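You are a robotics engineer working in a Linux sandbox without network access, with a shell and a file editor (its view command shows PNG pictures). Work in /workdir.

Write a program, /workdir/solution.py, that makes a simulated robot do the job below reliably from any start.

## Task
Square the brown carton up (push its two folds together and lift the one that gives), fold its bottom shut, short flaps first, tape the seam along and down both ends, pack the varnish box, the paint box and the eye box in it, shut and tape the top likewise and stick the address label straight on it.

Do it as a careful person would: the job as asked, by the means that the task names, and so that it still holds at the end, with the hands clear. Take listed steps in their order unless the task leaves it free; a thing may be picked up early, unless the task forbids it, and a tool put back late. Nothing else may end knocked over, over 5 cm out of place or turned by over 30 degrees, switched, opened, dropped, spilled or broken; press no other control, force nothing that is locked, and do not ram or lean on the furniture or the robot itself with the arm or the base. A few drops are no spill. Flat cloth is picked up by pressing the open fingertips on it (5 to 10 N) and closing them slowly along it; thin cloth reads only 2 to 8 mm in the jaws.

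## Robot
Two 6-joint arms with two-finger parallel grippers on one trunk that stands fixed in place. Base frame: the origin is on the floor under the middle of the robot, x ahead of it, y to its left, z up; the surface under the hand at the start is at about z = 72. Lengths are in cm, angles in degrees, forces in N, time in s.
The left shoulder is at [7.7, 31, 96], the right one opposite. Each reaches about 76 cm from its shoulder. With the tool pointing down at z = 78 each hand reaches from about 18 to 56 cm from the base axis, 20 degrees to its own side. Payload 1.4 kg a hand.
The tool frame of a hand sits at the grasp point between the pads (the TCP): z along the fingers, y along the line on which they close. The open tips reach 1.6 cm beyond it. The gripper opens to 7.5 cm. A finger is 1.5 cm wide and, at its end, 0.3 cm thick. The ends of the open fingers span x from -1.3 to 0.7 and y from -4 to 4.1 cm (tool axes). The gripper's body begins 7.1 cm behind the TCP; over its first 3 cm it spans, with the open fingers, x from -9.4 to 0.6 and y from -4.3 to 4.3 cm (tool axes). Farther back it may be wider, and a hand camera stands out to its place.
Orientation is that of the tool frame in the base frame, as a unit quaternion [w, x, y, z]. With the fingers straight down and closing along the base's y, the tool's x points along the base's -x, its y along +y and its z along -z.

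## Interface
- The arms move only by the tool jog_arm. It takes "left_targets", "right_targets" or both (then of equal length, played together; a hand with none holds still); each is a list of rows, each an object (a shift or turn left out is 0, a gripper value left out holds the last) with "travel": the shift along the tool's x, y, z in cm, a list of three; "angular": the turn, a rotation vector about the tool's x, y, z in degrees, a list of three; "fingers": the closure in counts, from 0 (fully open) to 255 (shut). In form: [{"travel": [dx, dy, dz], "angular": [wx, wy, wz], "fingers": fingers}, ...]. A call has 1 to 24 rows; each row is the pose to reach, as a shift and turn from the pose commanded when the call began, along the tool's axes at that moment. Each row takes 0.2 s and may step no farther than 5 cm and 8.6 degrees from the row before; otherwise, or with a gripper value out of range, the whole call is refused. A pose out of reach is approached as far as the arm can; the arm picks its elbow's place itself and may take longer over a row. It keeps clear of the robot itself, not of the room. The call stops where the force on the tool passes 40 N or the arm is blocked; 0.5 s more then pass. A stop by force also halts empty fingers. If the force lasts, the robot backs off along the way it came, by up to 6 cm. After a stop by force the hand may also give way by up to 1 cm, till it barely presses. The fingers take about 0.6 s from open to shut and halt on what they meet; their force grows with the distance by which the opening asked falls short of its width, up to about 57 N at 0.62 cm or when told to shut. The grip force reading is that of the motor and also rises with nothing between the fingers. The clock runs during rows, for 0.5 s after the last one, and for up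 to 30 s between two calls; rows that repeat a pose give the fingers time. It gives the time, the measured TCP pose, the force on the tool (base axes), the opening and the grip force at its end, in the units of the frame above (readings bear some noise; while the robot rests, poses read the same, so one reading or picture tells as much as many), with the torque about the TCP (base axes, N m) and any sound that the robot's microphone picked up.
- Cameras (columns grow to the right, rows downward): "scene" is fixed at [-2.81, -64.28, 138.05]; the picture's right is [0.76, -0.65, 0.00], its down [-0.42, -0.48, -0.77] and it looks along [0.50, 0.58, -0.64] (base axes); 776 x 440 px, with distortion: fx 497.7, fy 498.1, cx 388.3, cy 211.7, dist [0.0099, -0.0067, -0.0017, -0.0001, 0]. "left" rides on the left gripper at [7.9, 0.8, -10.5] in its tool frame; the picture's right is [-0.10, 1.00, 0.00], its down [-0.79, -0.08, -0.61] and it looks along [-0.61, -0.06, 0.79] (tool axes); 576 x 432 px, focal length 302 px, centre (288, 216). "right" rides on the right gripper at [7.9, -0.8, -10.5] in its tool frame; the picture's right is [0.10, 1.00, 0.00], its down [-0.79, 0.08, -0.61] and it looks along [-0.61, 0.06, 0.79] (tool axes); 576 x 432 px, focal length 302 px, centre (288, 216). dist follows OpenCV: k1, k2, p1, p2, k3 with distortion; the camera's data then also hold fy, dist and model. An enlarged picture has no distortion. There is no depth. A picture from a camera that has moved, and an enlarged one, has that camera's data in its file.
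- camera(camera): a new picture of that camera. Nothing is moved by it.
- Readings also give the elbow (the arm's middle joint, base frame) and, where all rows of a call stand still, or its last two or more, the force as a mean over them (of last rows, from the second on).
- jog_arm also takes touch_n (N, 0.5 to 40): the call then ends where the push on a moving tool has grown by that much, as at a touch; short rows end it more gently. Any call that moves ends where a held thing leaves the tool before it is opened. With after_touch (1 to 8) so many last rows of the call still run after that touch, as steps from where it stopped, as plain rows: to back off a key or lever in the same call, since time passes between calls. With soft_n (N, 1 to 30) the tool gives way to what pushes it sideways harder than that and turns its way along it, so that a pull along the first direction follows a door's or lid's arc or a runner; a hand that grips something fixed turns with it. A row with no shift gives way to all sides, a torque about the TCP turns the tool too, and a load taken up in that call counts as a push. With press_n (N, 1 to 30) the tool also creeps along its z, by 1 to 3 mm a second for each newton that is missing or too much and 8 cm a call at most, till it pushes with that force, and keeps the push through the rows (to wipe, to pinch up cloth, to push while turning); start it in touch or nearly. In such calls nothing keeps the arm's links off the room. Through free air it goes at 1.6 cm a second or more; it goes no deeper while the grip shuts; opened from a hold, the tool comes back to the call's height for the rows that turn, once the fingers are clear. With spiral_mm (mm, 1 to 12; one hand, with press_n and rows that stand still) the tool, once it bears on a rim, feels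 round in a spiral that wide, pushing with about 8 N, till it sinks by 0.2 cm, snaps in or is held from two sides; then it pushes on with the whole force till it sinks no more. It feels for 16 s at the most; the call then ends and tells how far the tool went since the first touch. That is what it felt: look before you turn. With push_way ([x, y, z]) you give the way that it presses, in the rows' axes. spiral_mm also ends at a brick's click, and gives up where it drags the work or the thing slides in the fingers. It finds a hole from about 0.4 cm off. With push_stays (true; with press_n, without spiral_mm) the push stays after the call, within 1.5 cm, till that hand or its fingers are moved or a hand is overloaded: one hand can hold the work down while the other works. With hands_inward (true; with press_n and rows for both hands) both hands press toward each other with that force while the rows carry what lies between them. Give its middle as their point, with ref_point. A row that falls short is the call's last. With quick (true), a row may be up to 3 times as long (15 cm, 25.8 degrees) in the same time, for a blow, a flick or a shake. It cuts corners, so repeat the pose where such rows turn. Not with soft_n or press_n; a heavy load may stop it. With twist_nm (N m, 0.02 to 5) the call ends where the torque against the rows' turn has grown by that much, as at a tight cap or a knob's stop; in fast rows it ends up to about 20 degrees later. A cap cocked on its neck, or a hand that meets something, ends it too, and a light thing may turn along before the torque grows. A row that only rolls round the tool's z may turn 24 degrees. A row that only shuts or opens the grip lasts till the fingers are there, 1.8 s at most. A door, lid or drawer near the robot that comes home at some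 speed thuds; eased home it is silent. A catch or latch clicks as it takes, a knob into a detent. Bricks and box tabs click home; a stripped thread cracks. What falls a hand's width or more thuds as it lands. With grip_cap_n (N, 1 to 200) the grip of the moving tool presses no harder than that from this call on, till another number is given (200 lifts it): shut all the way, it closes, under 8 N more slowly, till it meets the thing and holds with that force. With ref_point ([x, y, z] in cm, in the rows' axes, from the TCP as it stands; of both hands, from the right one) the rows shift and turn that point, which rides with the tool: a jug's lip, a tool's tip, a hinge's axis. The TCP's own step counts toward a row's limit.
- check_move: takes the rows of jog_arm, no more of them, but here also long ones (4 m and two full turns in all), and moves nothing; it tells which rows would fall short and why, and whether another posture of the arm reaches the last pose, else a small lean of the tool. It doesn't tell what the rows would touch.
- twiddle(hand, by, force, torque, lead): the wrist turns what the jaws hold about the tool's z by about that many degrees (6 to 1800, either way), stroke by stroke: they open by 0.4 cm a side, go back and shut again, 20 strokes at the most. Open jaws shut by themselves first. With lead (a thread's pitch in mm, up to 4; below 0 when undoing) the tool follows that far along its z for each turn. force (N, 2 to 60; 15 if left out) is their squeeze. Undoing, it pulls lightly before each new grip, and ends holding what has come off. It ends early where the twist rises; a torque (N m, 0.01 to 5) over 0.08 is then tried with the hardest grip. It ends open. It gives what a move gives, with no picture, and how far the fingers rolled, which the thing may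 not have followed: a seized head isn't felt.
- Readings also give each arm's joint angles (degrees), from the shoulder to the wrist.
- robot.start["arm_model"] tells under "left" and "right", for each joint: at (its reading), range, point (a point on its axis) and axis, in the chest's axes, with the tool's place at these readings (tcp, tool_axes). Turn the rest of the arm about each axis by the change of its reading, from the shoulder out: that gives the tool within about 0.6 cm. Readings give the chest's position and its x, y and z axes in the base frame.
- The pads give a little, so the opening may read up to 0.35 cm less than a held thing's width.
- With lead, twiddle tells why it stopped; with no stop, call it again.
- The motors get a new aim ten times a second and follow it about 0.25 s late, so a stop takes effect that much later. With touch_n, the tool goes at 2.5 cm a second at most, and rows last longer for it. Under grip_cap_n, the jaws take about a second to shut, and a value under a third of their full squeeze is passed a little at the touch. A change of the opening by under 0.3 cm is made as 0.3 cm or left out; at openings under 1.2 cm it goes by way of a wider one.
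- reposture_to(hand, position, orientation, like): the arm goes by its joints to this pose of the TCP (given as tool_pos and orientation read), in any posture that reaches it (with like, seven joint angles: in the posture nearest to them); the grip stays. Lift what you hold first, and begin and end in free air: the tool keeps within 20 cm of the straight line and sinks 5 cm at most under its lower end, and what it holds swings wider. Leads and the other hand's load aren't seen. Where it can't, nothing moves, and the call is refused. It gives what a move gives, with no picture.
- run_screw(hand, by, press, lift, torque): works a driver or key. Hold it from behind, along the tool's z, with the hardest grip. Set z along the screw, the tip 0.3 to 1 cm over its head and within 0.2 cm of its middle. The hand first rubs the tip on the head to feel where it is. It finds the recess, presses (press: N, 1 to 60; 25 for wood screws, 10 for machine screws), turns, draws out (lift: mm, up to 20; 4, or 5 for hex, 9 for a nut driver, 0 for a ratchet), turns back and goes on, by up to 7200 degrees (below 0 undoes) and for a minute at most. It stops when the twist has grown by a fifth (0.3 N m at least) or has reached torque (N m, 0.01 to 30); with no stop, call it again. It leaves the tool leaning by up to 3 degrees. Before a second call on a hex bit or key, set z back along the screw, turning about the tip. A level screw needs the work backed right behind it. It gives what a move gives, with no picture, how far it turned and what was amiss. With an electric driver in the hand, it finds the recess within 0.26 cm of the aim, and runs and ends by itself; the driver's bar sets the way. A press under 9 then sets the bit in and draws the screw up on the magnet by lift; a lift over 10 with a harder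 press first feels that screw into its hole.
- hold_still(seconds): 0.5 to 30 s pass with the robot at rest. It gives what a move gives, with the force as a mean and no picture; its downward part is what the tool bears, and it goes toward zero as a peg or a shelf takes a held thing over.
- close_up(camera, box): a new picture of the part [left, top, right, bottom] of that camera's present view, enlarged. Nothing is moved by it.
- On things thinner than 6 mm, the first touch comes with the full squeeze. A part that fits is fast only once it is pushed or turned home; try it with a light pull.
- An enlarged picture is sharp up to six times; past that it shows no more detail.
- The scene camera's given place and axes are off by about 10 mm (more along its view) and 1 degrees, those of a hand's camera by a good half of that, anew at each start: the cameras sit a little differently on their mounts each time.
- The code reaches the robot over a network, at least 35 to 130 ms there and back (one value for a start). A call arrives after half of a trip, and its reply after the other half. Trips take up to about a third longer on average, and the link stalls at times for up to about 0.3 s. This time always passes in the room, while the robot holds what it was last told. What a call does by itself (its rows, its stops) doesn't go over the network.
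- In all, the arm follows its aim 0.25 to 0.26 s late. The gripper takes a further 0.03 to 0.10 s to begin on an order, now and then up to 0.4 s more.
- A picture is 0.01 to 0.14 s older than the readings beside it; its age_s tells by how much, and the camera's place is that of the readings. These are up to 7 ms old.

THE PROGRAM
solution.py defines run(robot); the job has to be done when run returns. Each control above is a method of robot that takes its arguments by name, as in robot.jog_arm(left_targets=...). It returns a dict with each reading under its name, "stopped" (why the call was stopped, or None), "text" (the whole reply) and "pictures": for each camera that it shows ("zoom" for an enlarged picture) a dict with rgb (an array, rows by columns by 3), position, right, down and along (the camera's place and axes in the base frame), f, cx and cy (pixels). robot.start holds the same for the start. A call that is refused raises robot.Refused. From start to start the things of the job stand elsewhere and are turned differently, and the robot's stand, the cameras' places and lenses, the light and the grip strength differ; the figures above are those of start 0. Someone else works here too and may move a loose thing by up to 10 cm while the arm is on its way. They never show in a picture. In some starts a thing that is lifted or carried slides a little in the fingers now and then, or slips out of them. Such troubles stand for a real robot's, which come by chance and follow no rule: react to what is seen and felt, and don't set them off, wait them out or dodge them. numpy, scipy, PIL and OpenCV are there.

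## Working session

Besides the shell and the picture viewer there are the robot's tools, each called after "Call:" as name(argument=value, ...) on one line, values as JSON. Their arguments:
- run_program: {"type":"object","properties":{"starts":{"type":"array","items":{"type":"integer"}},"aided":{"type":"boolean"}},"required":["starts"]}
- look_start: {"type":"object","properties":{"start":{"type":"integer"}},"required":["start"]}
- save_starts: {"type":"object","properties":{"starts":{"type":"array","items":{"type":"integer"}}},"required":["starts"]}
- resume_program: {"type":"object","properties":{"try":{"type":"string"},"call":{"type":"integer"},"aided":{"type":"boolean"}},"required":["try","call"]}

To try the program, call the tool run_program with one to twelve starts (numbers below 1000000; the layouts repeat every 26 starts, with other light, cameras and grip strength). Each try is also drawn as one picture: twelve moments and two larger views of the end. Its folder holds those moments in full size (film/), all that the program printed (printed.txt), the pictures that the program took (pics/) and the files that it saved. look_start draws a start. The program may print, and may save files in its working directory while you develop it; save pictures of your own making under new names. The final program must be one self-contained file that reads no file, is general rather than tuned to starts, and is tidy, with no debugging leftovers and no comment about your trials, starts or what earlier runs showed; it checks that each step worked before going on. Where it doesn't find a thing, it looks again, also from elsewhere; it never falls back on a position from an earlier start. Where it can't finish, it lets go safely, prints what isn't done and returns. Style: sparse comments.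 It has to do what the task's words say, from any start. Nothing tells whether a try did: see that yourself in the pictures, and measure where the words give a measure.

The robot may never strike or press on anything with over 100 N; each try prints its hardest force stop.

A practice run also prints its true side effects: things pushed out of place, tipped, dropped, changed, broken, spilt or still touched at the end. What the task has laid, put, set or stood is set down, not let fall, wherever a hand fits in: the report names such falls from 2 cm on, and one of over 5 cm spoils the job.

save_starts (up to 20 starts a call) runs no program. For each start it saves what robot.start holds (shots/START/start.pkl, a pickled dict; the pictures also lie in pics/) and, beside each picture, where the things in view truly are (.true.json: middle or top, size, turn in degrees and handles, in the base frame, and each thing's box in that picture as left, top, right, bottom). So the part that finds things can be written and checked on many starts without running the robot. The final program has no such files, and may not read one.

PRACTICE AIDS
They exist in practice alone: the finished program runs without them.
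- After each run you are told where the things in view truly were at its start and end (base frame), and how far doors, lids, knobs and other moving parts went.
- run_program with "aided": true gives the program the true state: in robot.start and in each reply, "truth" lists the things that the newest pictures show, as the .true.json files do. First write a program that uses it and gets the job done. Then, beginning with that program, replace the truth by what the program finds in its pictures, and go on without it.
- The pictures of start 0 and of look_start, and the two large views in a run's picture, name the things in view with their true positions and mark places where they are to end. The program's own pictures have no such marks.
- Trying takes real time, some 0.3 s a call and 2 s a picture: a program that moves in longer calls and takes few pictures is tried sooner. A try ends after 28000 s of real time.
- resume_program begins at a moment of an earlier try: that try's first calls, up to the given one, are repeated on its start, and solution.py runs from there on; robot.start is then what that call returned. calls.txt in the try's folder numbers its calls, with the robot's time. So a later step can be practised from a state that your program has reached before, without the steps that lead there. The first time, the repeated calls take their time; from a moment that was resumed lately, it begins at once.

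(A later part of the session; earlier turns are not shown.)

```bash
cd /workdir; cat src/f_world.py src/g_move.py
```

```text
# --------------------------------------------------------------- the world

# Joint angles from which a hand's camera looks over the table with the arm well above it.
SURVEY = [(55, -50, 150, 44, 114, 81), (20, -45, 125, 45, 76, 99), (-1, 30, 70, 70, 36, 89), (-12, 42, 45, 79, 45, 94), (17, 33, 47, 73, 111, -83),
          (20, 9, 80, 76, 91, -87), (36, 1, 142, -13, 129, -65), (-18, -6, 136, 12, 31, -58), (-33, -11, 140, 30, 38, -55), (10, -15, 110, 60, 90, 10),
          (-25, -10, 105, 65, 90, -10)]
REST = vec(-35, -25, 110, 70, 90, 0)
UNSEEN = [block(pose(vec(60, 0, 76)), (100, 200, 14)), block(pose(vec(80, 0, 86)), (60, 200, 28)), block(pose(vec(80, 0, 80)), (72, 200, 20))]
GAZE = pose(vec(7.9, 0, -10.5), rot(Y, -17))


class World(Rig):
    """The robot with what it knows of the table."""

    def __init__(self, robot):
        super().__init__(robot)
        self.things, self.carton = things(), None
        self.gun, self.feeder, self.flat = (self.things[n] for n in ('tape gun', 'label feeder', 'flat carton'))
        self.boxes = [self.things[n] for n in BOXES]
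        self.overhead = vec(*robot.start['pictures']['scene']['position'])

    def shot(self, camera):
        return View(camera, self.call('camera', camera=camera)['pictures'][camera], self.arms)

    def picture(self, camera, screened=True):
        view = self.shot(camera).place(self.mounts, [t.outline for t in (self.carton, self.feeder) if screened and t and t.at is not None])
        view.grey = self.greys[camera]
        return view

    def clutter(self, *but):
        """Everything on the table except the opened carton, and what lies on the next table."""
        return [b for t in self.things.values() if t.at is not None and t not in but for b in t.blocks()] + [block(flat(50, self.side + 44, 0), (100, 60, 10))]

    def obstacles(self, *but):
        return self.clutter(*but) + (self.carton.blocks() if self.carton else [])

    def ruled_out(self, thing):
        return self.obstacles(thing) + [block(pose(vec(self.edge - 50, 0, TABLE)), (98, 300, 60))]

    def park(self, hand):
        self.travel(hand, forward(hand, REST), self.obstacles())

    def bring(self, goals, gaps):
        """The hands to their poses, in an order in which neither is in the other's way."""
        room = {h: clearance(h, inverse(h, T)[0], gaps[h], self.other(h)) for h, T in goals.items()}
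        order = sorted(goals, key=room.get, reverse=True)
        if room[order[0]] < 2:
            self.park(OTHER[order[0]])
        for h in order:
            self.travel(h, goals[h], self.obstacles(), gaps[h])

    def survey(self):
        """Calibrate the arms by the cameras and find the things of the job."""
        views = []
        self.travel('left', forward('left', REST), UNSEEN)
        for h in ('right', 'left'):
            for q in SURVEY:
                self.travel(h, forward(h, vec(*q)), UNSEEN)
                views.append(self.shot(h))
            self.travel(h, forward(h, REST), UNSEEN)
        views.append(self.shot('scene'))
        own = {c: [v for v in views if v.camera == c] for c in (*HANDS, 'scene')}
        self.mounts = dict({h: (own[h][0].mount, pose()) for h in HANDS}, scene=(None, pose()))
        points = calibrate([v.place(self.mounts) for v in views], self.mounts)
        self.greys = {c: table_grey([v.place(self.mounts) for v in own[c]]) for c in own}
        for v in views:
            v.grey = self.greys[v.camera]
        self.edge, self.side = table_edges(views)
        high = points[(np.abs(points - vec(72, -15, 90.5)) < (28, 45, 9.5)).all(1)]
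        for name, thing in self.things.items():
            spot = np.median(high, 0) if name == 'leaflet' and len(high) > 5 else None
            if not thing.find(views, self.ruled_out(thing), 0.6, spot):
                self.search(thing, 0.6)
        level = levelling(np.array([t.at[:3, 3] for n, t in self.things.items() if n != 'leaflet']))
        ERRORS.update({h: (level @ base, zero) for h, (base, zero) in ERRORS.items()})
        self.mounts['scene'] = None, inv(views[-1].reported) @ level @ views[-1].pose
        for thing in self.things.values():
            T = level @ thing.at
            thing.at = flat(*T[:2, 3], heading(T[:3, 0]))

    def gaze(self, hand, target, avoid, height=60, away=38, side=None):
        """A pose from which the hand's camera sees the target past the fingers."""
        way, rise, roll, far = grid(np.arange(0, 360, 20), np.arange(15, 90, 10), np.arange(0, 360, 30), (away, away + 5))
        out = rot(Z, way) @ rot(Y, -rise) @ X
        poses = pose(target + far[:, None] * out, axes(-out, -Z + 0 * out) @ rot(Z, roll)) @ inv(GAZE)
        q = inverse(hand, poses)[0]
        off = wrap(way - heading(SHOULDER[hand] - target)) / 30 if side is None else wrap(way - side) / 12
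        cost = ((rise - height) / 12) ** 2 + (off * cos(rise)) ** 2 + (q[:, 5] / 50) ** 2
        return poses[self.choose(hand, poses[:, None], cost + joint_steps(self.arms[hand].q, q) / 20, 7.5, avoid, margin=5)]

    def search(self, thing, lift=0.0):
        """Look for a thing from more and more places."""
        views, thing.at = [self.picture('scene')], None
        for x, y in ((42, 14), (42, -48), (42, -16), (50, 28), (52, -2), (30, 22), (30, -5), (52, -58)):
            hand = HANDS[y < -10]
            self.park(OTHER[hand])
            self.travel(hand, self.gaze(hand, vec(x, y, TABLE), self.obstacles() + UNSEEN[:1], 70), self.obstacles())
            views.append(self.picture(hand))
            if thing.find_any_way_up(views, self.ruled_out(thing), lift):
                return
        raise Halt(f'the {thing.name} is not to be found')

    def views_of(self, target):
        """Pictures of a place by all three cameras."""
        sight = lambda eye, radius: [rod_block(eye + unit(target - eye) * 6, target, radius)]
        avoid = self.obstacles() + sight(self.overhead, 4)
        right = self.gaze('right', target, avoid, 78)
        left = self.gaze('left', target, avoid + swept('right', [right], 7.5) + sight(apply(right, GAZE[:3, 3]), 5), 50)
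        self.bring(dict(left=left, right=right), dict(left=0, right=0))
        return [self.picture(c) for c in (*HANDS, 'scene')]

    def look(self, *flaps, rivals=()):
        """Measure the carton, with those of its flaps that may have moved. It may also stand as one of the rivals."""
        for reach in (1, 2, 3.5):
            if reach != 2:
                views = self.views_of(self.carton.middle[:3, 3] + 4 * Z)
            place = dict(x=1.5 * reach, y=1.5 * reach, yaw=5 * reach)
            guesses = [self.carton, *rivals]
            if self.carton == self.carton.closed:
                carton, like, area = self.carton.fitted(views, place)
                guesses = [replace(carton, near=45, far=45)] * bool(flaps and np.sum(carton.tape_shown(views)[4:-4] > TAPED) < 5)
            if guesses:
                spreads = dict(place, **dict.fromkeys(flaps, 22), **dict(skew=6 * reach) if not self.carton.lower else {})
                carton, like, area = max((c.fitted(views, spreads) for c in guesses), key=lambda found: found[1] * found[2])
            if like > 0.5 and area > 150:
                moved = apart(carton.at, self.carton.at)[0]
                if moved < 2.5 * reach or reach > 3:
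                    self.carton = carton
                    return carton
                self.carton = replace(self.carton, x=carton.x, y=carton.y, yaw=carton.yaw) if carton.lying == self.carton.lying else carton
        raise Halt('the carton is not where it should be')

    def glance(self, views=None):
        """Make sure, with the cameras where they are, that the carton has not been moved. Gives its frame as they see it."""
        carton, like, area = self.carton.fitted(views or [self.picture(c) for c in (*HANDS, 'scene')], dict(x=2, y=2, yaw=4))
        if area < 150:
            return self.carton.at
        if like < 0.45 or norm(vec(*apart(self.carton.at, carton.at)) / (2, 8)) > 1:
            raise Halt('the carton has been moved')
        return carton.at


# ----------------------------------------------------------- moving things

END = vec(-0.3, 0, 1.6)
GENTLE = 0.6  # cm a row, where something hard may be met


def side_grips(tilt, way, place):
    """Grips across a thing's y, the camera toward its +x or -x and raised by the tilt."""
    return pose(place, axes(vec(way * sin(tilt), 0, -cos(tilt)), vec(way, 0, 0)))


def handle_grips(tilt, way, along):
    return side_grips(tilt, way, vec(along, -1.7, 2.5))


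def tip_grips(hand, pitch, lean, roll):
    """Orientations in which the edge of the closed fingertips lies flat on an end wall."""
    return rot(Y, pitch - 90) @ rot(X, -SIDE[hand] * lean) @ DOWN @ rot(Z, roll)


TURN = 82  # the hands' share of a quarter turn; the table does the rest


def turn_keys(hand, pitch=24):
    """A hand's poses at the ends of the quarter turns, for each first pitch."""
    return np.stack([tip_at(vec(0, y * SIDE[hand], z), tip_grips(hand, pitch + more, 41, 0), END)
                     for z, more in ((7.85, 0), (12.6, TURN), (11.6, 0), (6.3, TURN)) for y in (11, 14.5)], -3)


class Mover(World):
    def go(self, hand, T, gap=None, pace=1.0):
        """Travel, while the other hand is idle."""
        if clearance(hand, inverse(hand, T)[0], 7.5, self.other(hand), load=self.arms[hand].load) < 5:
            self.park(OTHER[hand])
        self.travel(hand, T, self.obstacles(), gap, pace)

    def still_there(self, hand, thing):
        """Check a thing's place from where the hand is. True if it lies about as expected."""
        expected, views = thing.at, [self.picture(hand), self.picture('scene')]
        if not thing.track(views) and not thing.find(views, self.ruled_out(thing)):
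            self.search(thing)
            return False
        d, a = apart(expected, thing.at)
        return d < 2 and a < 12

    def awkward(self, hand, thing, frames, grips, grip_cost=0.0, but=()):
        """For each of these frames of a thing, the cost of taking it there by the easiest grip."""
        q, cost = strain(hand, shifted((frames[:, None] @ grips)[:, :, None], vec(0, 0, (0, 7))))
        near = cost < OUT_OF_REACH
        if near.any():
            cost[near] += crowding(clearance(hand, q[near], thing.opening, self.obstacles(thing, *but)).min(1), 2.5)
        return (cost + grip_cost).min(1)

    def pick(self, hand, thing, grips, cost, onward):
        """Lift a thing by the best of the grips, each of which has poses to reach later on. Gives its number."""
        arm, opening = self.arms[hand], thing.opening
        for _ in range(6):
            poses = (thing.at @ grips)[:, None]
            paths = np.concatenate([shifted(poses @ pose(-5 * Z), 2.5 * Z), poses, shifted(poses, 6 * Z), onward], 1)
            i = self.choose(hand, paths, cost, opening, self.clutter(thing), self.carton.blocks() if self.carton else ())
            cost = cost + 2 * (np.abs(grips[:, 2, 2] - grips[i, 2, 2]) < 0.002)
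            arm.empty()
            self.go(hand, paths[i, 0], opening)
            if not self.still_there(hand, thing):
                continue
            T = thing.at @ grips[i]
            self.line({hand: shifted(T @ pose(-2 * Z), 2.3 * Z)})
            self.line({hand: T}, step=GENTLE, rest=1)
            if arm.tip[2] < apply(T, TIP)[2] + 1:
                self.grip(hand, 0, 6, grip_cap_n=thing.squeeze)
                if abs(arm.gap - thing.width) < 0.7:
                    arm.take(thing, grips[i])
                    thing.at, thing.taken_from, thing.home = None, thing.at, thing.at if thing.home is None else thing.home
                    self.line({hand: shifted(T, 6 * Z)}, step=1.2)
                    return i
                self.grip(hand, opening)
            self.line({hand: shifted(T, 6 * Z)})
        raise Halt(f'the {thing.name} cannot be picked up')

    def release(self, hand, goal, rise=6.0):
        """Lower the held thing the last bit, let go and rise."""
        arm = self.arms[hand]
        thing, T = arm.held, goal @ arm.grip
        self.line({hand: T}, step=GENTLE)
        self.line({hand: T}, {hand: -(arm.weight + 2) * Z}, rest=2)
        T = shifted(T, max(arm.at[2, 3] - T[2, 3] - 0.3, 0) * Z)
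        thing.at = flat(*goal[:2, 3], heading(goal[:3, 0]), goal[2, 3])
        arm.empty()
        self.line({hand: T}, gaps={hand: thing.width + 1.4}, rest=2)
        self.line({hand: shifted(T, rise * Z)}, step=1.5)

    def put(self, hand, goal):
        self.go(hand, shifted(goal @ self.arms[hand].grip, 5 * Z), pace=0.7)
        self.release(hand, goal)

    def draw_out(self, hand, thing, grips, grip_cost):
        """Slide a thing that lies too far away, or too close to something, to where it can be taken."""
        moves = vec(*grid(np.arange(-10, 11, 2), np.arange(-10, 11, 2), [0]))
        for _ in range(2):
            ends = shifted(thing.at, moves)
            gaps = np.array([thing.gaps(shifted(thing.at, t * moves), self.obstacles(thing)) for t in (0, 0.3, 0.65, 1)])
            cost = self.awkward(hand, thing, ends, grips, grip_cost) + norm(moves) / 3 + 30 * np.maximum(np.minimum(gaps[0], 1.5) - gaps.min(0), 0)
            cost += (norm(moves) > 0) * (5 + 2 * thing.weight + 5 * np.maximum(self.edge + 5 - ends[:, 0, 3], 0))
            if not moves[cost.argmin()].any():
                return
            thing.home = thing.at if thing.home is None else thing.home
            self.slide(thing, ends[cost.argmin()], {hand: thing.top}, 3.5 + thing.weight)

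    def shift(self, hand, thing, grips, cost, goals, goal_cost):
        """Move a thing to the best of the goals."""
        self.draw_out(hand, thing, grips, cost)
        gaps = thing.gaps(goals, self.obstacles(thing))
        goal_cost = goal_cost + np.maximum(4.5 - gaps, 0) ** 2 + OUT_OF_REACH * (gaps < 1)
        i, j = grid(np.arange(len(grips)), np.argsort(goal_cost)[:500])
        onward = (goals[j] @ grips[i])[:, None]
        k = self.pick(hand, thing, grips[i], cost[i] + goal_cost[j], np.concatenate([shifted(onward, 5 * Z), onward], 1))
        self.put(hand, goals[j[k]])

    def lift_off(self, hand):
        """Raise the fingertips from the card. If they have caught in it, they are twisted free."""
        arm = self.arms[hand]
        spot, R = apply(arm.aim, END), arm.aim[:3, :3]
        for twist in (0, 30, -30, 55, -55):
            on = tip_at(spot, R @ rot(Z, twist), END)
            if inverse(hand, np.array([on, shifted(on, 5 * Z)]))[1].min() > 0:
                self.line({hand: on}, {hand: -3 * Z}, rest=2 * bool(twist))
                self.line({hand: shifted(on, 5 * Z)}, step=1.2, rest=2)
                if arm.tip[2] > spot[2] + 3.2:
                    return
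        raise Halt(f'the {hand} fingers are caught in the card')

    def slide(self, thing, goal, spots, press=4.0):
        """Slide a thing over the table under the fingertips. Each hand presses on one of its spots, the earlier the better."""
        frames, Rs, paths, avoid = np.array([thing.at, goal]), leanings(np.arange(0, 41, 10)), {}, self.obstacles(thing)
        for h, points in spots.items():
            i, j = grid(np.arange(len(Rs)), np.arange(len(points)))
            down = frames @ tip_at(points[j], Rs[i], END)[:, None]
            options = np.concatenate([shifted(down[:, :1], 5 * Z), down, shifted(down[:, 1:], 5 * Z)], 1)
            paths[h] = options[self.choose(h, options, norm(Rs[i, :, 2] - unit(vec(0.3, -0.3 * SIDE[h], -1))) * 5 + np.abs(Rs[i, 1, 0]) + j, 0, avoid)]
            self.arms[h].point, avoid = END, avoid + swept(h, paths[h][1:3])
        at = lambda k: {h: path[k] for h, path in paths.items()}
        self.bring(at(0), dict.fromkeys(paths, 0))
        self.line(at(1), dict.fromkeys(paths, -press * Z), step=GENTLE, rest=1)
        pull = {h: -press * Z + press / 2 * unit(apply(p[2], END) - apply(p[1], END) - 0.1 * Z) for h, p in paths.items()}
        for _ in range(3):
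            self.line(at(2), pull, step=1, rest=1)
            pull = {h: pull[h] + 2 * (apply(paths[h][2], END) - self.arms[h].tip) * (1, 1, 0) for h in paths}
        self.line(at(2), dict.fromkeys(paths, -2 * Z))
        self.line(at(3), step=1.5)
        thing.at = goal

    def box_places(self):
        goals = flat(*grid(np.arange(self.edge + 5, 60, 2), np.arange(-4, self.side + 7, 2), np.arange(0, 360, 30)))
        return goals, np.maximum(goals[:, 1, 3] + 4 - self.side, 0) / 4

    def shift_box(self, box, goals, goal_cost):
        tilt, way, along = grid(np.arange(-40, 31, 10), (-1, 1), np.linspace(-1, 1, 3) * (box.high[0] - 2))
        self.shift('left', box, side_grips(tilt, way, vec(along, 0, box.grip_height)), (tilt / 25) ** 2 + (along / 1.5) ** 2, goals, goal_cost)

    def clear(self, zone, *but):
        """Set the boxes that lie in the zone aside. Gives how many were moved."""
        for moved in range(6):
            blocking = [b for b in self.boxes if b.at is not None and b not in but and b.gaps(b.at[None], zone)[0] < 0]
            if not blocking:
                return moved
            box = max(blocking, key=lambda b: b.gaps(b.at[None], self.obstacles(b))[0])
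            goals, cost = self.box_places()
            d, a = apart(goals, box.at)
            self.shift_box(box, goals, cost + (d / 15) ** 2 + (a / 120) ** 2 + OUT_OF_REACH * (box.gaps(goals, zone) < 1.5))
        raise Halt('the boxes stay in the way')

    def shift_gun(self, goals, goal_cost):
        tilt, way, along = grid(np.arange(-30, 31, 10), (-1, 1), (-9, -7))
        usable = (way > 0) | (tilt < 5)
        self.shift('right', self.gun, handle_grips(tilt, way, along)[usable], ((tilt / 30) ** 2 + (along / 7) ** 2)[usable], goals, goal_cost)

    def ready_gun(self, zone=()):
        """Lay the gun out of the zone, where it can be taken with the grip for taping, if it does not lie so."""
        gun = self.gun
        strained = lambda frames: self.awkward('right', gun, frames, handle_grips(vec(20, 25), 1, -7)) + 9 * np.maximum(2 - gun.gaps(frames, zone), 0)
        for _ in range(3):
            if strained(gun.at[None])[0] < 5:
                return
            goals = flat(*grid(np.arange(self.edge + 12, 56, 2), np.arange(-62, -43, 2), np.arange(0, 91, 6)))
            d, a = apart(goals, gun.at)
            stretch = norm((apply(goals, vec(-7, -1.7, 0)) - SHOULDER['right'])[:, :2])
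            self.shift_gun(goals, (d / 12) ** 2 + (a / 40) ** 2 + (np.maximum(stretch - 42, 0) / 2) ** 2 + 4 * strained(goals))

    def station(self, x, y, yaw, cost, depth, keys, load=()):
        """The cheapest of these places where the carton, so deep, has room and the hands reach the key poses."""
        frames, fixed = flat(x, y, yaw), self.clutter(self.flat, *self.boxes)
        gaps = Thing('space', (-depth / 2, -11, 0), (depth / 2, 11, 8)).gaps(frames, fixed)
        cost = cost + np.maximum(5.5 - gaps, 0) ** 2 + OUT_OF_REACH * (gaps < 1)
        i = best_path({h: frames[:, None] @ poses for h, poses in keys.items()}, cost, 0, fixed, load=load, margin=1.5)[0]
        return dict(x=x[i], y=y[i], yaw=yaw[i])

    def carry(self, goal, bias=0.0):
        """Move the carton between two fingertips. Between lying and standing, its near side is turned up. A bias skews it to the left."""
        start = self.carton
        turn = TURN * (start.lying != goal.lying)
        t = np.linspace(0, 1, 2 + int(max(turn / 2.5, abs(goal.yaw - start.yaw) / 3, norm(vec(goal.x - start.x, goal.y - start.y)) / 1.5)))
        outline = apply(inv(start.middle), start.outline)
        tilts = spin(Y, turn * t - 90 * start.lying)
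        heights = 1.15 + turn / 60 - apply(tilts[:, None], outline)[..., 2].min(1)
        frames = flat(*np.linspace((start.x, start.y, start.yaw), (goal.x, goal.y, goal.yaw), len(t)).T, TABLE + heights) @ tilts
        frames = np.concatenate([[start.middle], frames, [pose(goal.middle[:3, 3] - 0.2 * Z, frames[-1, :3, :3])]])
        balance = (start.lower - start.near) / 90 if turn else 1.8
        points = {h: apply(inv(start.middle) @ start.hinge(h), vec(-0.4, -bias, balance - 4.7)) for h in HANDS}
        grips = {}
        for h in HANDS:
            pitch, lean, roll = grid(np.arange(0, 120, 2), np.arange(29 if min(start.left, start.right) < 45 else 17, 56, 6), (0, 180))
            local = tip_at(points[h], start.middle[:3, :3].T @ start.at[:3, :3] @ tip_grips(h, pitch, lean, roll), END)[:, None]
            keys = frames[np.linspace(0, len(frames) - 1, 6).astype(int)]
            paths = np.concatenate([keys @ local, keys[[0, -1]] @ shifted(local, 3.5 * SIDE[h] * Y)], 1)
            self.arms[h].point = END
            grips[h] = local[self.choose(h, paths, ((lean - 41) / 6) ** 2, 0, self.clutter(), margin=1.5), 0]
        at = lambda M, out=0.0: {h: M @ shifted(grips[h], out * SIDE[h] * Y) for h in HANDS}
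        squeeze = lambda M, lift: {h: 7 * M[:3, :3] @ unit(points[OTHER[h]] - points[h]) + lift * Z for h in HANDS}
        self.bring(at(frames[0], 3.5), dict(left=0, right=0))
        self.glance()
        self.line(at(frames[0]), step=1)
        self.line(at(frames[0]), squeeze(frames[0], 0), rest=1)
        if self.follow({h: [(at(M)[h], squeeze(M, 0.6)[h]) for M in frames[1:-1]] for h in HANDS}):
            self.line(at(frames[-1]), squeeze(frames[-1], -0.8), step=0.8, rest=2)
        self.line(at(frames[-1]), rest=1)
        self.line(at(frames[-1], 3.5), step=1.2)
        self.carton = goal
```

Call:
run_program(starts=[118,126,123,110,142,146,150,153,154,155,135,137], aided=true)

```text
start 118: the program ran to its end; ended at 1761 s after 930 calls; force stops 0; side effects: none; picture: runs/089_start118/film.png
truly, at the start (base frame, cm): brown carton middle [39.7, -0.2, 72.2], turned -98.0 degrees; varnish box middle [27.3, 18.0, 74.1], turned -90.0 degrees; brown carton inside top [35.3, 0.4, 79.8], turned -98.0 degrees; paint box middle [35.8, 18.0, 73.6], turned -90.0 degrees; eye box middle [38.3, 27.7, 73.4], turned -127.0 degrees; address label middle [50.3, 22.0, 79.5], turned -90.0 degrees; brown carton back bottom flap middle [28.8, -13.9, 73.1], turned to 0.0 degrees (shut 90.0, open 0.0); brown carton front bottom flap middle [30.9, 1.0, 72.2], turned to 0.0 degrees (shut 90.0, open 0.0); brown carton back wall middle [37.6, -15.1, 73.1], turned to 178.0 degrees (shut 90.0, open 0.0); brown carton left bottom flap middle [31.7, 3.9, 72.8], turned to 0.0 degrees (shut 90.0, open 0.0); brown carton left wall middle [40.1, 2.7, 72.8], turned to 2.0 degrees (shut 90.0, open 0.0); brown carton right bottom flap middle [28.8, -16.9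, 72.4], turned to -0.0 degrees (shut 90.0, open 0.0); brown carton right wall middle [37.2, -18.1, 72.4], turned to 2.0 degrees (shut 90.0, open 0.0); brown carton back top flap middle [46.4, -16.3, 73.1], turned to 0.0 degrees (shut 90.0, open 0.0); brown carton front top flap middle [48.5, -1.5, 72.2], turned to 0.0 degrees (shut 90.0, open 0.0); brown carton left top flap middle [48.5, 1.6, 72.8], turned to 0.0 degrees (shut 90.0, open 0.0)
truly, at the end (base frame, cm): brown carton middle [45.9, -14.8, 77.2], turned -101.0 degrees; address label middle [34.9, -13.1, 82.5], turned 169.0 degrees; brown carton right top flap middle [37.0, -20.1, 81.9], turned to 89.9 degrees (shut 90.0, open 0.0); brown carton right wall middle [36.3, -23.9, 77.2], turned to 89.7 degrees (shut 90.0, open 0.0); red tape gun middle [40.5, -44.5, 74.9], turned 11.0 degrees; brown carton back top flap middle [34.5, -12.7, 82.3], turned to 90.2 degrees (shut 90.0, open 0.0); brown carton front top flap middle [42.1, -14.1, 82.3], turned to 90.2 degrees (shut 90.0, open 0.0); label feeder middle [46.0, 23.1, 75.7], turned -91.0 degrees; brown carton back wall middle [30.8, -12.0, 77.2], turned to 90.3 degrees (shut 90.0, open 0.0)
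truly, parts that move: brown carton back bottom flap turns from 90 (shut) to 0 (open) degrees: 0 at the start, -2 to 90.3 on the way, 90 at the end; brown carton front bottom flap turns from 90 (shut) to 0 (open) degrees: 0 at the start, -2.2 to 90.3 on the way, 90 at the end; brown carton back wall turns from 90 (shut) to 0 (open) degrees: 178 at the start, 45 to 178 on the way, 90.3 at the end; brown carton left bottom flap turns from 90 (shut) to 0 (open) degrees: 0 at the start, 0 to 110 on the way, 89.7 at the end; brown carton left wall turns from 90 (shut) to 0 (open) degrees: 2 at the start, 2 to 135 on the way, 89.7 at the end; brown carton right bottom flap turns from 90 (shut) to 0 (open) degrees: -0 at the start, -0 to 109.5 on the way, 89.7 at the end; brown carton right wall turns from 90 (shut) to 0 (open) degrees: 2 at the start, 2 to 135 on the way, 89.7 at the end; brown carton back top flap turns from 90 (shut) to 0 (open) degrees: 0 at the start, -0.9 to 90.3 on the way, 90.2 at the end

start 126: the program ran to its end; ended at 1491 s after 778 calls; force stops 0; side effects: order label is still touched; picture: runs/089_start126/film.png
truly, at the start (base frame, cm): brown carton middle [46.3, -10.1, 72.2], turned -88.0 degrees; varnish box middle [47.1, 16.2, 74.1], turned 124.0 degrees; brown carton inside top [41.9, -10.3, 79.8], turned -88.0 degrees; paint box middle [56.5, 15.9, 73.6], turned 98.0 degrees; eye box middle [48.8, 31.8, 73.4], turned -75.0 degrees; address label middle [66.5, 16.1, 79.5], turned -102.0 degrees; gift tray middle [30.3, 65.0, 73.7], turned -90.0 degrees; brown carton left bottom flap middle [37.7, -7.4, 72.8], turned to 0.0 degrees (shut 90.0, open 0.0); brown carton front bottom flap middle [37.5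, -10.4, 72.2], turned to 0.0 degrees (shut 90.0, open 0.0); brown carton left wall middle [46.2, -7.1, 72.8], turned to 2.0 degrees (shut 90.0, open 0.0); brown carton back bottom flap middle [38.0, -25.4, 73.1], turned to 0.0 degrees (shut 90.0, open 0.0); folded yellow t-shirt middle [51.5, 64.5, 75.0], turned -89.0 degrees; folded blue t-shirt middle [50.7, 64.9, 73.0], turned -91.0 degrees; brown carton back wall middle [46.9, -25.1, 73.1], turned to 178.0 degrees (shut 90.0, open 0.0); brown carton left top flap middle [54.7, -6.8, 72.8], turned to 0.0 degrees (shut 90.0, open 0.0); brown carton front top flap middle [55.2, -9.8, 72.2], turned to 0.0 degrees (shut 90.0, open 0.0)
truly, at the end (base frame, cm): brown carton middle [47.7, -13.1, 77.2], turned -92.0 degrees; address label middle [36.8, -11.9, 89.6], turned -179.0 degrees; brown carton left top flap middle [40.2, -6.0, 81.9], turned to 89.9 degrees (shut 90.0, open 0.0); brown carton back top flap middle [36.1, -12.8, 82.3], turned to 90.2 degrees (shut 90.0, open 0.0); brown carton front top flap middle [43.8, -12.9, 82.3], turned to 90.3 degrees (shut 90.0, open 0.0); brown carton left wall middle [40.3, -2.2, 77.2], turned to 89.6 degrees (shut 90.0, open 0.0); brown carton right top flap middle [39.7, -19.7, 81.9], turned to 89.9 degrees (shut 90.0, open 0.0); brown carton back wall middle [32.3, -12.6, 77.2], turned to 90.4 degrees (shut 90.0, open 0.0); brown carton right wall middle [39.6, -23.5, 77.2], turned to 89.6 degrees (shut 90.0, open 0.0); leaflet middle [75.8, -19.9, 85.3], turned -98.0 degrees; red tape gun middle [47.2, -50.2, 74.9], turned 22.0 degrees; label feeder middle [69.1, 15.5, 75.7], turned -102.0 degrees
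truly, parts that move: brown carton left bottom flap turns from 90 (shut) to 0 (open) degrees: 0 at the start, 0 to 108 on the way, 89.7 at the end; brown carton front bottom flap turns from 90 (shut) to 0 (open) degrees: 0 at the start, 0 to 90.3 on the way, 90 at the end; brown carton left wall turns from 90 (shut) to 0 (open) degrees: 2 at the start, 2 to 135 on the way, 89.6 at the end; brown carton back bottom flap turns from 90 (shut) to 0 (open) degrees: 0 at the start, -0.4 to 90.3 on the way, 90 at the end; brown carton back wall turns from 90 (shut) to 0 (open) degrees: 178 at the start, 45 to 178 on the way, 90.4 at the end; brown carton left top flap turns from 90 (shut) to 0 (open) degrees: 0 at the start, -0.7 to 104.3 on the way, 89.9 at the end; brown carton front top flap turns from 90 (shut) to 0 (open) degrees: 0 at the start, -1.5 to 90.3 on the way, 90.3 at the end; brown carton back top flap turns from 90 (shut) to 0 (open) degrees: 0 at the start, -1.4 to 90.3 on the way, 90.2 at the end

start 123: the program ran to its end; ended at 1457 s after 772 calls; force stops 1, the hardest at 40 N; side effects: none; picture: runs/089_start123/film.png
truly, at the start (base frame, cm): varnish box middle [45.2, 23.3, 74.1], turned -121.0 degrees; brown carton inside top [38.8, -10.5, 79.8], turned -83.0 degrees; paint box middle [43.2, 9.4, 73.6], turned 11.0 degrees; eye box middle [33.2, 12.4, 73.4], turned 169.0 degrees; address label middle [60.2, 12.8, 79.5], turned -55.0 degrees; gift tray middle [30.3, 65.0, 73.7], turned -90.0 degrees; brown carton front bottom flap middle [34.5, -11.0, 72.2], turned to 0.0 degrees (shut 90.0, open 0.0); brown carton left bottom flap middle [34.5, -8.0, 72.8], turned to 0.0 degrees (shut 90.0, open 0.0);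 brown carton back bottom flap middle [36.4, -25.9, 73.1], turned to 0.0 degrees (shut 90.0, open 0.0); brown carton left wall middle [42.9, -6.9, 72.8], turned to 2.0 degrees (shut 90.0, open 0.0); brown carton right bottom flap middle [37.1, -28.8, 72.4], turned to -0.0 degrees (shut 90.0, open 0.0); folded yellow t-shirt middle [51.5, 64.5, 75.0], turned -89.0 degrees; brown carton back wall middle [45.2, -24.8, 73.1], turned to 178.0 degrees (shut 90.0, open 0.0); folded blue t-shirt middle [50.7, 64.9, 73.0], turned -91.0 degrees; brown carton right wall middle [45.6, -27.8, 72.4], turned to 2.0 degrees (shut 90.0, open 0.0); brown carton left top flap middle [51.3, -5.8, 72.8], turned to 0.0 degrees (shut 90.0, open 0.0)
truly, at the end (base frame, cm): brown carton middle [48.0, -19.9, 77.2], turned -79.0 degrees; address label middle [37.3, -22.1, 82.5], turned -170.0 degrees; brown carton right top flap middle [41.8, -28.2, 81.9], turned to 89.9 degrees (shut 90.0, open 0.0); brown carton back top flap middle [36.7, -22.3, 82.3], turned to 90.2 degrees (shut 90.0, open 0.0); brown carton back wall middle [32.9, -23.0, 77.2], turned to 90.4 degrees (shut 90.0, open 0.0); brown carton right wall middle [42.5, -31.9, 77.2], turned to 89.6 degrees (shut 90.0, open 0.0); brown carton front top flap middle [44.2, -20.7, 82.3], turned to 90.2 degrees (shut 90.0, open 0.0); gift tray middle [30.3, 65.0, 73.7], turned -90.0 degrees
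truly, parts that move: brown carton front bottom flap turns from 90 (shut) to 0 (open) degrees: 0 at the start, -1.4 to 90.3 on the way, 90 at the end; brown carton left bottom flap turns from 90 (shut) to 0 (open) degrees: 0 at the start, 0 to 107.5 on the way, 89.7 at the end; brown carton back bottom flap turns from 90 (shut) to 0 (open) degrees: 0 at the start, -1.2 to 90.3 on the way, 90 at the end; brown carton left wall turns from 90 (shut) to 0 (open) degrees: 2 at the start, 2 to 135 on the way, 89.6 at the end; brown carton right bottom flap turns from 90 (shut) to 0 (open) degrees: -0 at the start, -0 to 106.3 on the way, 89.7 at the end; brown carton back wall turns from 90 (shut) to 0 (open) degrees: 178 at the start, 45 to 178 on the way, 90.4 at the end; brown carton right wall turns from 90 (shut) to 0 (open) degrees: 2 at the start, 2 to 135 on the way, 89.6 at the end; brown carton left top flap turns from 90 (shut) to 0 (open) degrees: 0 at the start, 0 to 102.7 on the way, 89.9 at the end

start 110: the program ran to its end; ended at 1528 s after 823 calls; force stops 0; side effects: none; picture: runs/089_start110/film.png
truly, at the start (base frame, cm): varnish box middle [45.6, 13.1, 74.1], turned 144.0 degrees; brown carton inside top [40.5, -24.5, 79.8], turned -89.0 degrees; paint box middle [33.2, 14.5, 73.6], turned -100.0 degrees; eye box middle [40.5, -3.1, 73.4], turned -171.0 degrees; address label middle [59.0, 10.3, 79.5], turned -91.0 degrees; gift tray middle [30.3, 55.0, 73.7], turned -90.0 degrees; brown carton left bottom flap middle [36.4, -21.5, 72.8], turned to 0.0 degrees (shut 90.0, open 0.0); brown carton front bottom flap middle [36.0, -24.6, 72.2], turned to 0.0 degrees (shut 90.0, open 0.0); brown carton left wall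 middle [44.9, -21.4, 72.8], turned to 2.0 degrees (shut 90.0, open 0.0); folded yellow t-shirt middle [51.5, 54.5, 75.0], turned -89.0 degrees; folded blue t-shirt middle [50.7, 54.9, 73.0], turned -91.0 degrees; brown carton back bottom flap middle [36.3, -39.6, 73.1], turned to 0.0 degrees (shut 90.0, open 0.0); brown carton left top flap middle [53.4, -21.2, 72.8], turned to 0.0 degrees (shut 90.0, open 0.0); brown carton right bottom flap middle [36.8, -42.6, 72.4], turned to -0.0 degrees (shut 90.0, open 0.0); brown carton front top flap middle [53.8, -24.2, 72.2], turned to 0.0 degrees (shut 90.0, open 0.0); brown carton back wall middle [45.2, -39.4, 73.1], turned to 178.0 degrees (shut 90.0, open 0.0)
truly, at the end (base frame, cm): brown carton middle [47.4, -14.5, 77.2], turned -96.0 degrees; address label middle [36.6, -13.4, 82.5], turned 173.0 degrees; brown carton right top flap middle [39.1, -20.6, 81.9], turned to 89.9 degrees (shut 90.0, open 0.0); gift tray middle [30.3, 55.0, 73.7], turned -90.0 degrees; brown carton right wall middle [38.7, -24.4, 77.2], turned to 89.5 degrees (shut 90.0, open 0.0); brown carton back top flap middle [35.9, -13.4, 82.3], turned to 90.2 degrees (shut 90.0, open 0.0); brown carton back wall middle [32.1, -13.0, 77.2], turned to 90.5 degrees (shut 90.0, open 0.0); brown carton front top flap middle [43.6, -14.1, 82.3], turned to 90.2 degrees (shut 90.0, open 0.0); folded yellow t-shirt middle [51.5, 54.5, 75.0], turned -89.0 degrees; folded blue t-shirt middle [50.7, 54.9, 73.0], turned -91.0 degrees
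truly, parts that move: brown carton left bottom flap turns from 90 (shut) to 0 (open) degrees: 0 at the start, 0 to 110.7 on the way, 89.7 at the end; brown carton front bottom flap turns from 90 (shut) to 0 (open) degrees: 0 at the start, -1.6 to 90.3 on the way, 90 at the end; brown carton left wall turns from 90 (shut) to 0 (open) degrees: 2 at the start, 2 to 135 on the way, 89.5 at the end; brown carton back bottom flap turns from 90 (shut) to 0 (open) degrees: 0 at the start, -1.3 to 90.3 on the way, 90.2 at the end; brown carton left top flap turns from 90 (shut) to 0 (open) degrees: 0 at the start, -0.5 to 105.4 on the way, 89.9 at the end; brown carton right bottom flap turns from 90 (shut) to 0 (open) degrees: -0 at the start, -0 to 108 on the way, 89.7 at the end; brown carton front top flap turns from 90 (shut) to 0 (open) degrees: 0 at the start, -1.9 to 90.3 on the way, 90.2 at the end; brown carton back wall turns from 90 (shut) to 0 (open) degrees: 178 at the start, 45 to 178 on the way, 90.5 at the end

start 142: the program ran to its end; ended at 1538 s after 822 calls; force stops 0; side effects: none; picture: runs/089_start142/film.png
truly, at the start (base frame, cm): brown carton middle [43.1, -21.7, 72.2], turned -89.0 degrees; varnish box middle [35.6, 11.2, 74.1], turned 140.0 degrees; brown carton inside top [38.7, -21.8, 79.8], turned -89.0 degrees; paint box middle [40.3, -2.4, 73.6], turned -154.0 degrees; eye box middle [38.3, 23.2, 73.4], turned 108.0 degrees; address label middle [60.3, 7.0, 79.5], turned -90.0 degrees; brown carton front bottom flap middle [34.3, -21.9, 72.2], turned to 0.0 degrees (shut 90.0, open 0.0); brown carton left bottom flap middle [34.6, -18.8, 72.8], turned to 0.0 degrees (shut 90.0, open 0.0); brown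 carton back bottom flap middle [34.5, -36.8, 73.1], turned to 0.0 degrees (shut 90.0, open 0.0); brown carton left wall middle [43.1, -18.7, 72.8], turned to 2.0 degrees (shut 90.0, open 0.0); brown carton back wall middle [43.4, -36.7, 73.1], turned to 178.0 degrees (shut 90.0, open 0.0); brown carton right bottom flap middle [34.9, -39.9, 72.4], turned to -0.0 degrees (shut 90.0, open 0.0); brown carton right wall middle [43.4, -39.8, 72.4], turned to 2.0 degrees (shut 90.0, open 0.0); brown carton left top flap middle [51.6, -18.6, 72.8], turned to 0.0 degrees (shut 90.0, open 0.0); brown carton front top flap middle [52.0, -21.6, 72.2], turned to 0.0 degrees (shut 90.0, open 0.0); brown carton back top flap middle [52.2, -36.6, 73.1], turned to 0.0 degrees (shut 90.0, open 0.0)
truly, at the end (base frame, cm): brown carton middle [48.7, -15.2, 77.2], turned -101.0 degrees; address label middle [38.4, -13.4, 82.5], turned 171.0 degrees; gift tray middle [30.3, 55.0, 73.7], turned -90.0 degrees; brown carton right top flap middle [39.8, -20.5, 81.9], turned to 89.9 degrees (shut 90.0, open 0.0); brown carton right wall middle [39.1, -24.2, 77.2], turned to 89.6 degrees (shut 90.0, open 0.0); brown carton back top flap middle [37.3, -13.1, 82.3], turned to 90.2 degrees (shut 90.0, open 0.0); folded yellow t-shirt middle [51.5, 54.6, 75.0], turned -89.0 degrees; brown carton front top flap middle [44.9, -14.4, 82.3], turned to 90.2 degrees (shut 90.0, open 0.0); brown carton back wall middle [33.6, -12.3, 77.2], turned to 90.4 degrees (shut 90.0, open 0.0); folded blue t-shirt middle [50.7, 54.9, 73.0], turned -91.0 degrees
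truly, parts that move: brown carton front bottom flap turns from 90 (shut) to 0 (open) degrees: 0 at the start, -1.6 to 90.3 on the way, 90 at the end; brown carton left bottom flap turns from 90 (shut) to 0 (open) degrees: 0 at the start, 0 to 122.7 on the way, 89.7 at the end; brown carton back bottom flap turns from 90 (shut) to 0 (open) degrees: 0 at the start, -0.6 to 90.3 on the way, 90 at the end; brown carton left wall turns from 90 (shut) to 0 (open) degrees: 2 at the start, 2 to 135 on the way, 89.6 at the end; brown carton back wall turns from 90 (shut) to 0 (open) degrees: 178 at the start, 45 to 178 on the way, 90.4 at the end; brown carton right bottom flap turns from 90 (shut) to 0 (open) degrees: -0 at the start, -0 to 111.3 on the way, 89.7 at the end; brown carton right wall turns from 90 (shut) to 0 (open) degrees: 2 at the start, 2 to 135 on the way, 89.6 at the end; brown carton left top flap turns from 90 (shut) to 0 (open) degrees: 0 at the start, -0.9 to 105.4 on the way, 89.9 at the end

start 146: the program ran to its end; ended at 1143 s after 602 calls; force stops 0; side effects: none; picture: runs/089_start146/film.png
truly, at the start (base frame, cm): brown carton middle [45.9, -14.9, 72.2], turned -92.0 degrees; varnish box middle [44.3, 14.1, 74.1], turned 21.0 degrees; brown carton inside top [41.4, -14.8, 79.8], turned -92.0 degrees; paint box middle [41.7, 5.4, 73.6], turned 4.0 degrees; eye box middle [37.9, 28.9, 73.4], turned -117.0 degrees; address label middle [64.6, 15.3, 79.5], turned -107.0 degrees; brown carton left bottom flap middle [37.5, -11.6, 72.8], turned to 0.0 degrees (shut 90.0, open 0.0); brown carton front bottom flap middle [37.0, -14.6, 72.2], turned to 0.0 degrees (shut 90.0, open 0.0); brown carton back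 bottom flap middle [36.5, -29.6, 73.1], turned to 0.0 degrees (shut 90.0, open 0.0); brown carton left wall middle [46.0, -11.9, 72.8], turned to 2.0 degrees (shut 90.0, open 0.0); brown carton right bottom flap middle [36.8, -32.7, 72.4], turned to -0.0 degrees (shut 90.0, open 0.0); brown carton back wall middle [45.4, -29.9, 73.1], turned to 178.0 degrees (shut 90.0, open 0.0); brown carton right wall middle [45.3, -33.0, 72.4], turned to 2.0 degrees (shut 90.0, open 0.0); brown carton left top flap middle [54.5, -12.2, 72.8], turned to 0.0 degrees (shut 90.0, open 0.0); brown carton front top flap middle [54.8, -15.2, 72.2], turned to 0.0 degrees (shut 90.0, open 0.0); brown carton back top flap middle [54.3, -30.2, 73.1], turned to 0.0 degrees (shut 90.0, open 0.0)
truly, at the end (base frame, cm): brown carton middle [47.2, -15.8, 77.2], turned -88.0 degrees; varnish box middle [42.7, -16.2, 74.9], turned -87.0 degrees; paint box middle [35.5, -2.0, 73.6], turned -10.0 degrees; address label middle [64.6, 15.3, 79.5], turned -107.0 degrees; brown carton left top flap middle [39.1, -5.6, 85.7], turned to 1.5 degrees (shut 90.0, open 0.0); brown carton left wall middle [39.1, -5.5, 77.2], turned to 89.8 degrees (shut 90.0, open 0.0); brown carton left bottom flap middle [39.2, -9.3, 72.6], turned to 89.8 degrees (shut 90.0, open 0.0); brown carton back top flap middle [31.9, -16.5, 86.1], turned to 1.3 degrees (shut 90.0, open 0.0); brown carton back wall middle [31.8, -16.5, 77.2], turned to 90.2 degrees (shut 90.0, open 0.0); brown carton back bottom flap middle [35.6, -16.3, 72.2], turned to 90.1 degrees (shut 90.0, open 0.0); brown carton front top flap middle [47.2, -15.8, 86.1], turned to 0.2 degrees (shut 90.0, open 0.0); brown carton front bottom flap middle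 [43.4, -16.0, 72.2], turned to 90.1 degrees (shut 90.0, open 0.0); brown carton right bottom flap middle [39.8, -23.0, 72.6], turned to 89.8 degrees (shut 90.0, open 0.0); brown carton right top flap middle [39.9, -26.8, 85.7], turned to -0.0 degrees (shut 90.0, open 0.0); brown carton right wall middle [39.9, -26.8, 77.2], turned to 89.8 degrees (shut 90.0, open 0.0); label feeder middle [67.0, 14.5, 75.7], turned -107.0 degrees
truly, parts that move: brown carton left bottom flap turns from 90 (shut) to 0 (open) degrees: 0 at the start, 0 to 112.7 on the way, 89.8 at the end; brown carton front bottom flap turns from 90 (shut) to 0 (open) degrees: 0 at the start, -2.9 to 90.3 on the way, 90.1 at the end; brown carton back bottom flap turns from 90 (shut) to 0 (open) degrees: 0 at the start, -1.5 to 90.3 on the way, 90.1 at the end; brown carton left wall turns from 90 (shut) to 0 (open) degrees: 2 at the start, 2 to 135 on the way, 89.8 at the end; brown carton right bottom flap turns from 90 (shut) to 0 (open) degrees: -0 at the start, -0 to 111.5 on the way, 89.8 at the end; brown carton back wall turns from 90 (shut) to 0 (open) degrees: 178 at the start, 45 to 178 on the way, 90.2 at the end; brown carton right wall turns from 90 (shut) to 0 (open) degrees: 2 at the start, 2 to 135 on the way, 89.8 at the end; brown carton left top flap turns from 90 (shut) to 0 (open) degrees: 0 at the start, 0 to 2.1 on the way, 1.5 at the end

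start 150: the program ran to its end; ended at 1490 s after 788 calls; force stops 0; side effects: none; picture: runs/089_start150/film.png
truly, at the start (base frame, cm): brown carton middle [42.6, -10.4, 72.2], turned -77.0 degrees; varnish box middle [39.9, 21.1, 74.1], turned -48.0 degrees; brown carton inside top [38.2, -11.4, 79.8], turned -77.0 degrees; paint box middle [59.2, 30.7, 73.6], turned -127.0 degrees; eye box middle [49.0, 9.4, 73.4], turned -17.0 degrees; address label middle [67.5, 13.2, 79.5], turned -78.0 degrees; brown carton front bottom flap middle [33.9, -12.4, 72.2], turned to 0.0 degrees (shut 90.0, open 0.0); brown carton left bottom flap middle [33.6, -9.4, 72.8], turned to 0.0 degrees (shut 90.0, open 0.0); brown carton left wall middle [41.9, -7.4, 72.8], turned to 2.0 degrees (shut 90.0, open 0.0); brown carton back bottom flap middle [37.3, -27.0, 73.1], turned to 0.0 degrees (shut 90.0, open 0.0); brown carton back wall middle [46.0, -25.0, 73.1], turned to 178.0 degrees (shut 90.0, open 0.0); brown carton right bottom flap middle [38.4, -29.8, 72.4], turned to -0.0 degrees (shut 90.0, open 0.0); brown carton left top flap middle [50.2, -5.5, 72.8], turned to 0.0 degrees (shut 90.0, open 0.0); brown carton right wall middle [46.7, -27.9, 72.4], turned to 2.0 degrees (shut 90.0, open 0.0); brown carton front top flap middle [51.2, -8.4, 72.2], turned to 0.0 degrees (shut 90.0, open 0.0); brown carton back top flap middle [54.6, -23.0, 73.1], turned to 0.0 degrees (shut 90.0, open 0.0)
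truly, at the end (base frame, cm): brown carton middle [46.0, -14.0, 77.2], turned -96.0 degrees; address label middle [35.1, -13.1, 82.5], turned 176.0 degrees; brown carton right top flap middle [37.6, -20.0, 81.9], turned to 89.9 degrees (shut 90.0, open 0.0); brown carton right wall middle [37.2, -23.8, 77.2], turned to 89.7 degrees (shut 90.0, open 0.0); brown carton back top flap middle [34.5, -12.8, 82.3], turned to 90.2 degrees (shut 90.0, open 0.0); gift tray middle [30.3, 65.0, 73.7], turned -90.0 degrees; brown carton front top flap middle [42.2, -13.6, 82.3], turned to 90.2 degrees (shut 90.0, open 0.0); brown carton back wall middle [30.7, -12.4, 77.2], turned to 90.3 degrees (shut 90.0, open 0.0)
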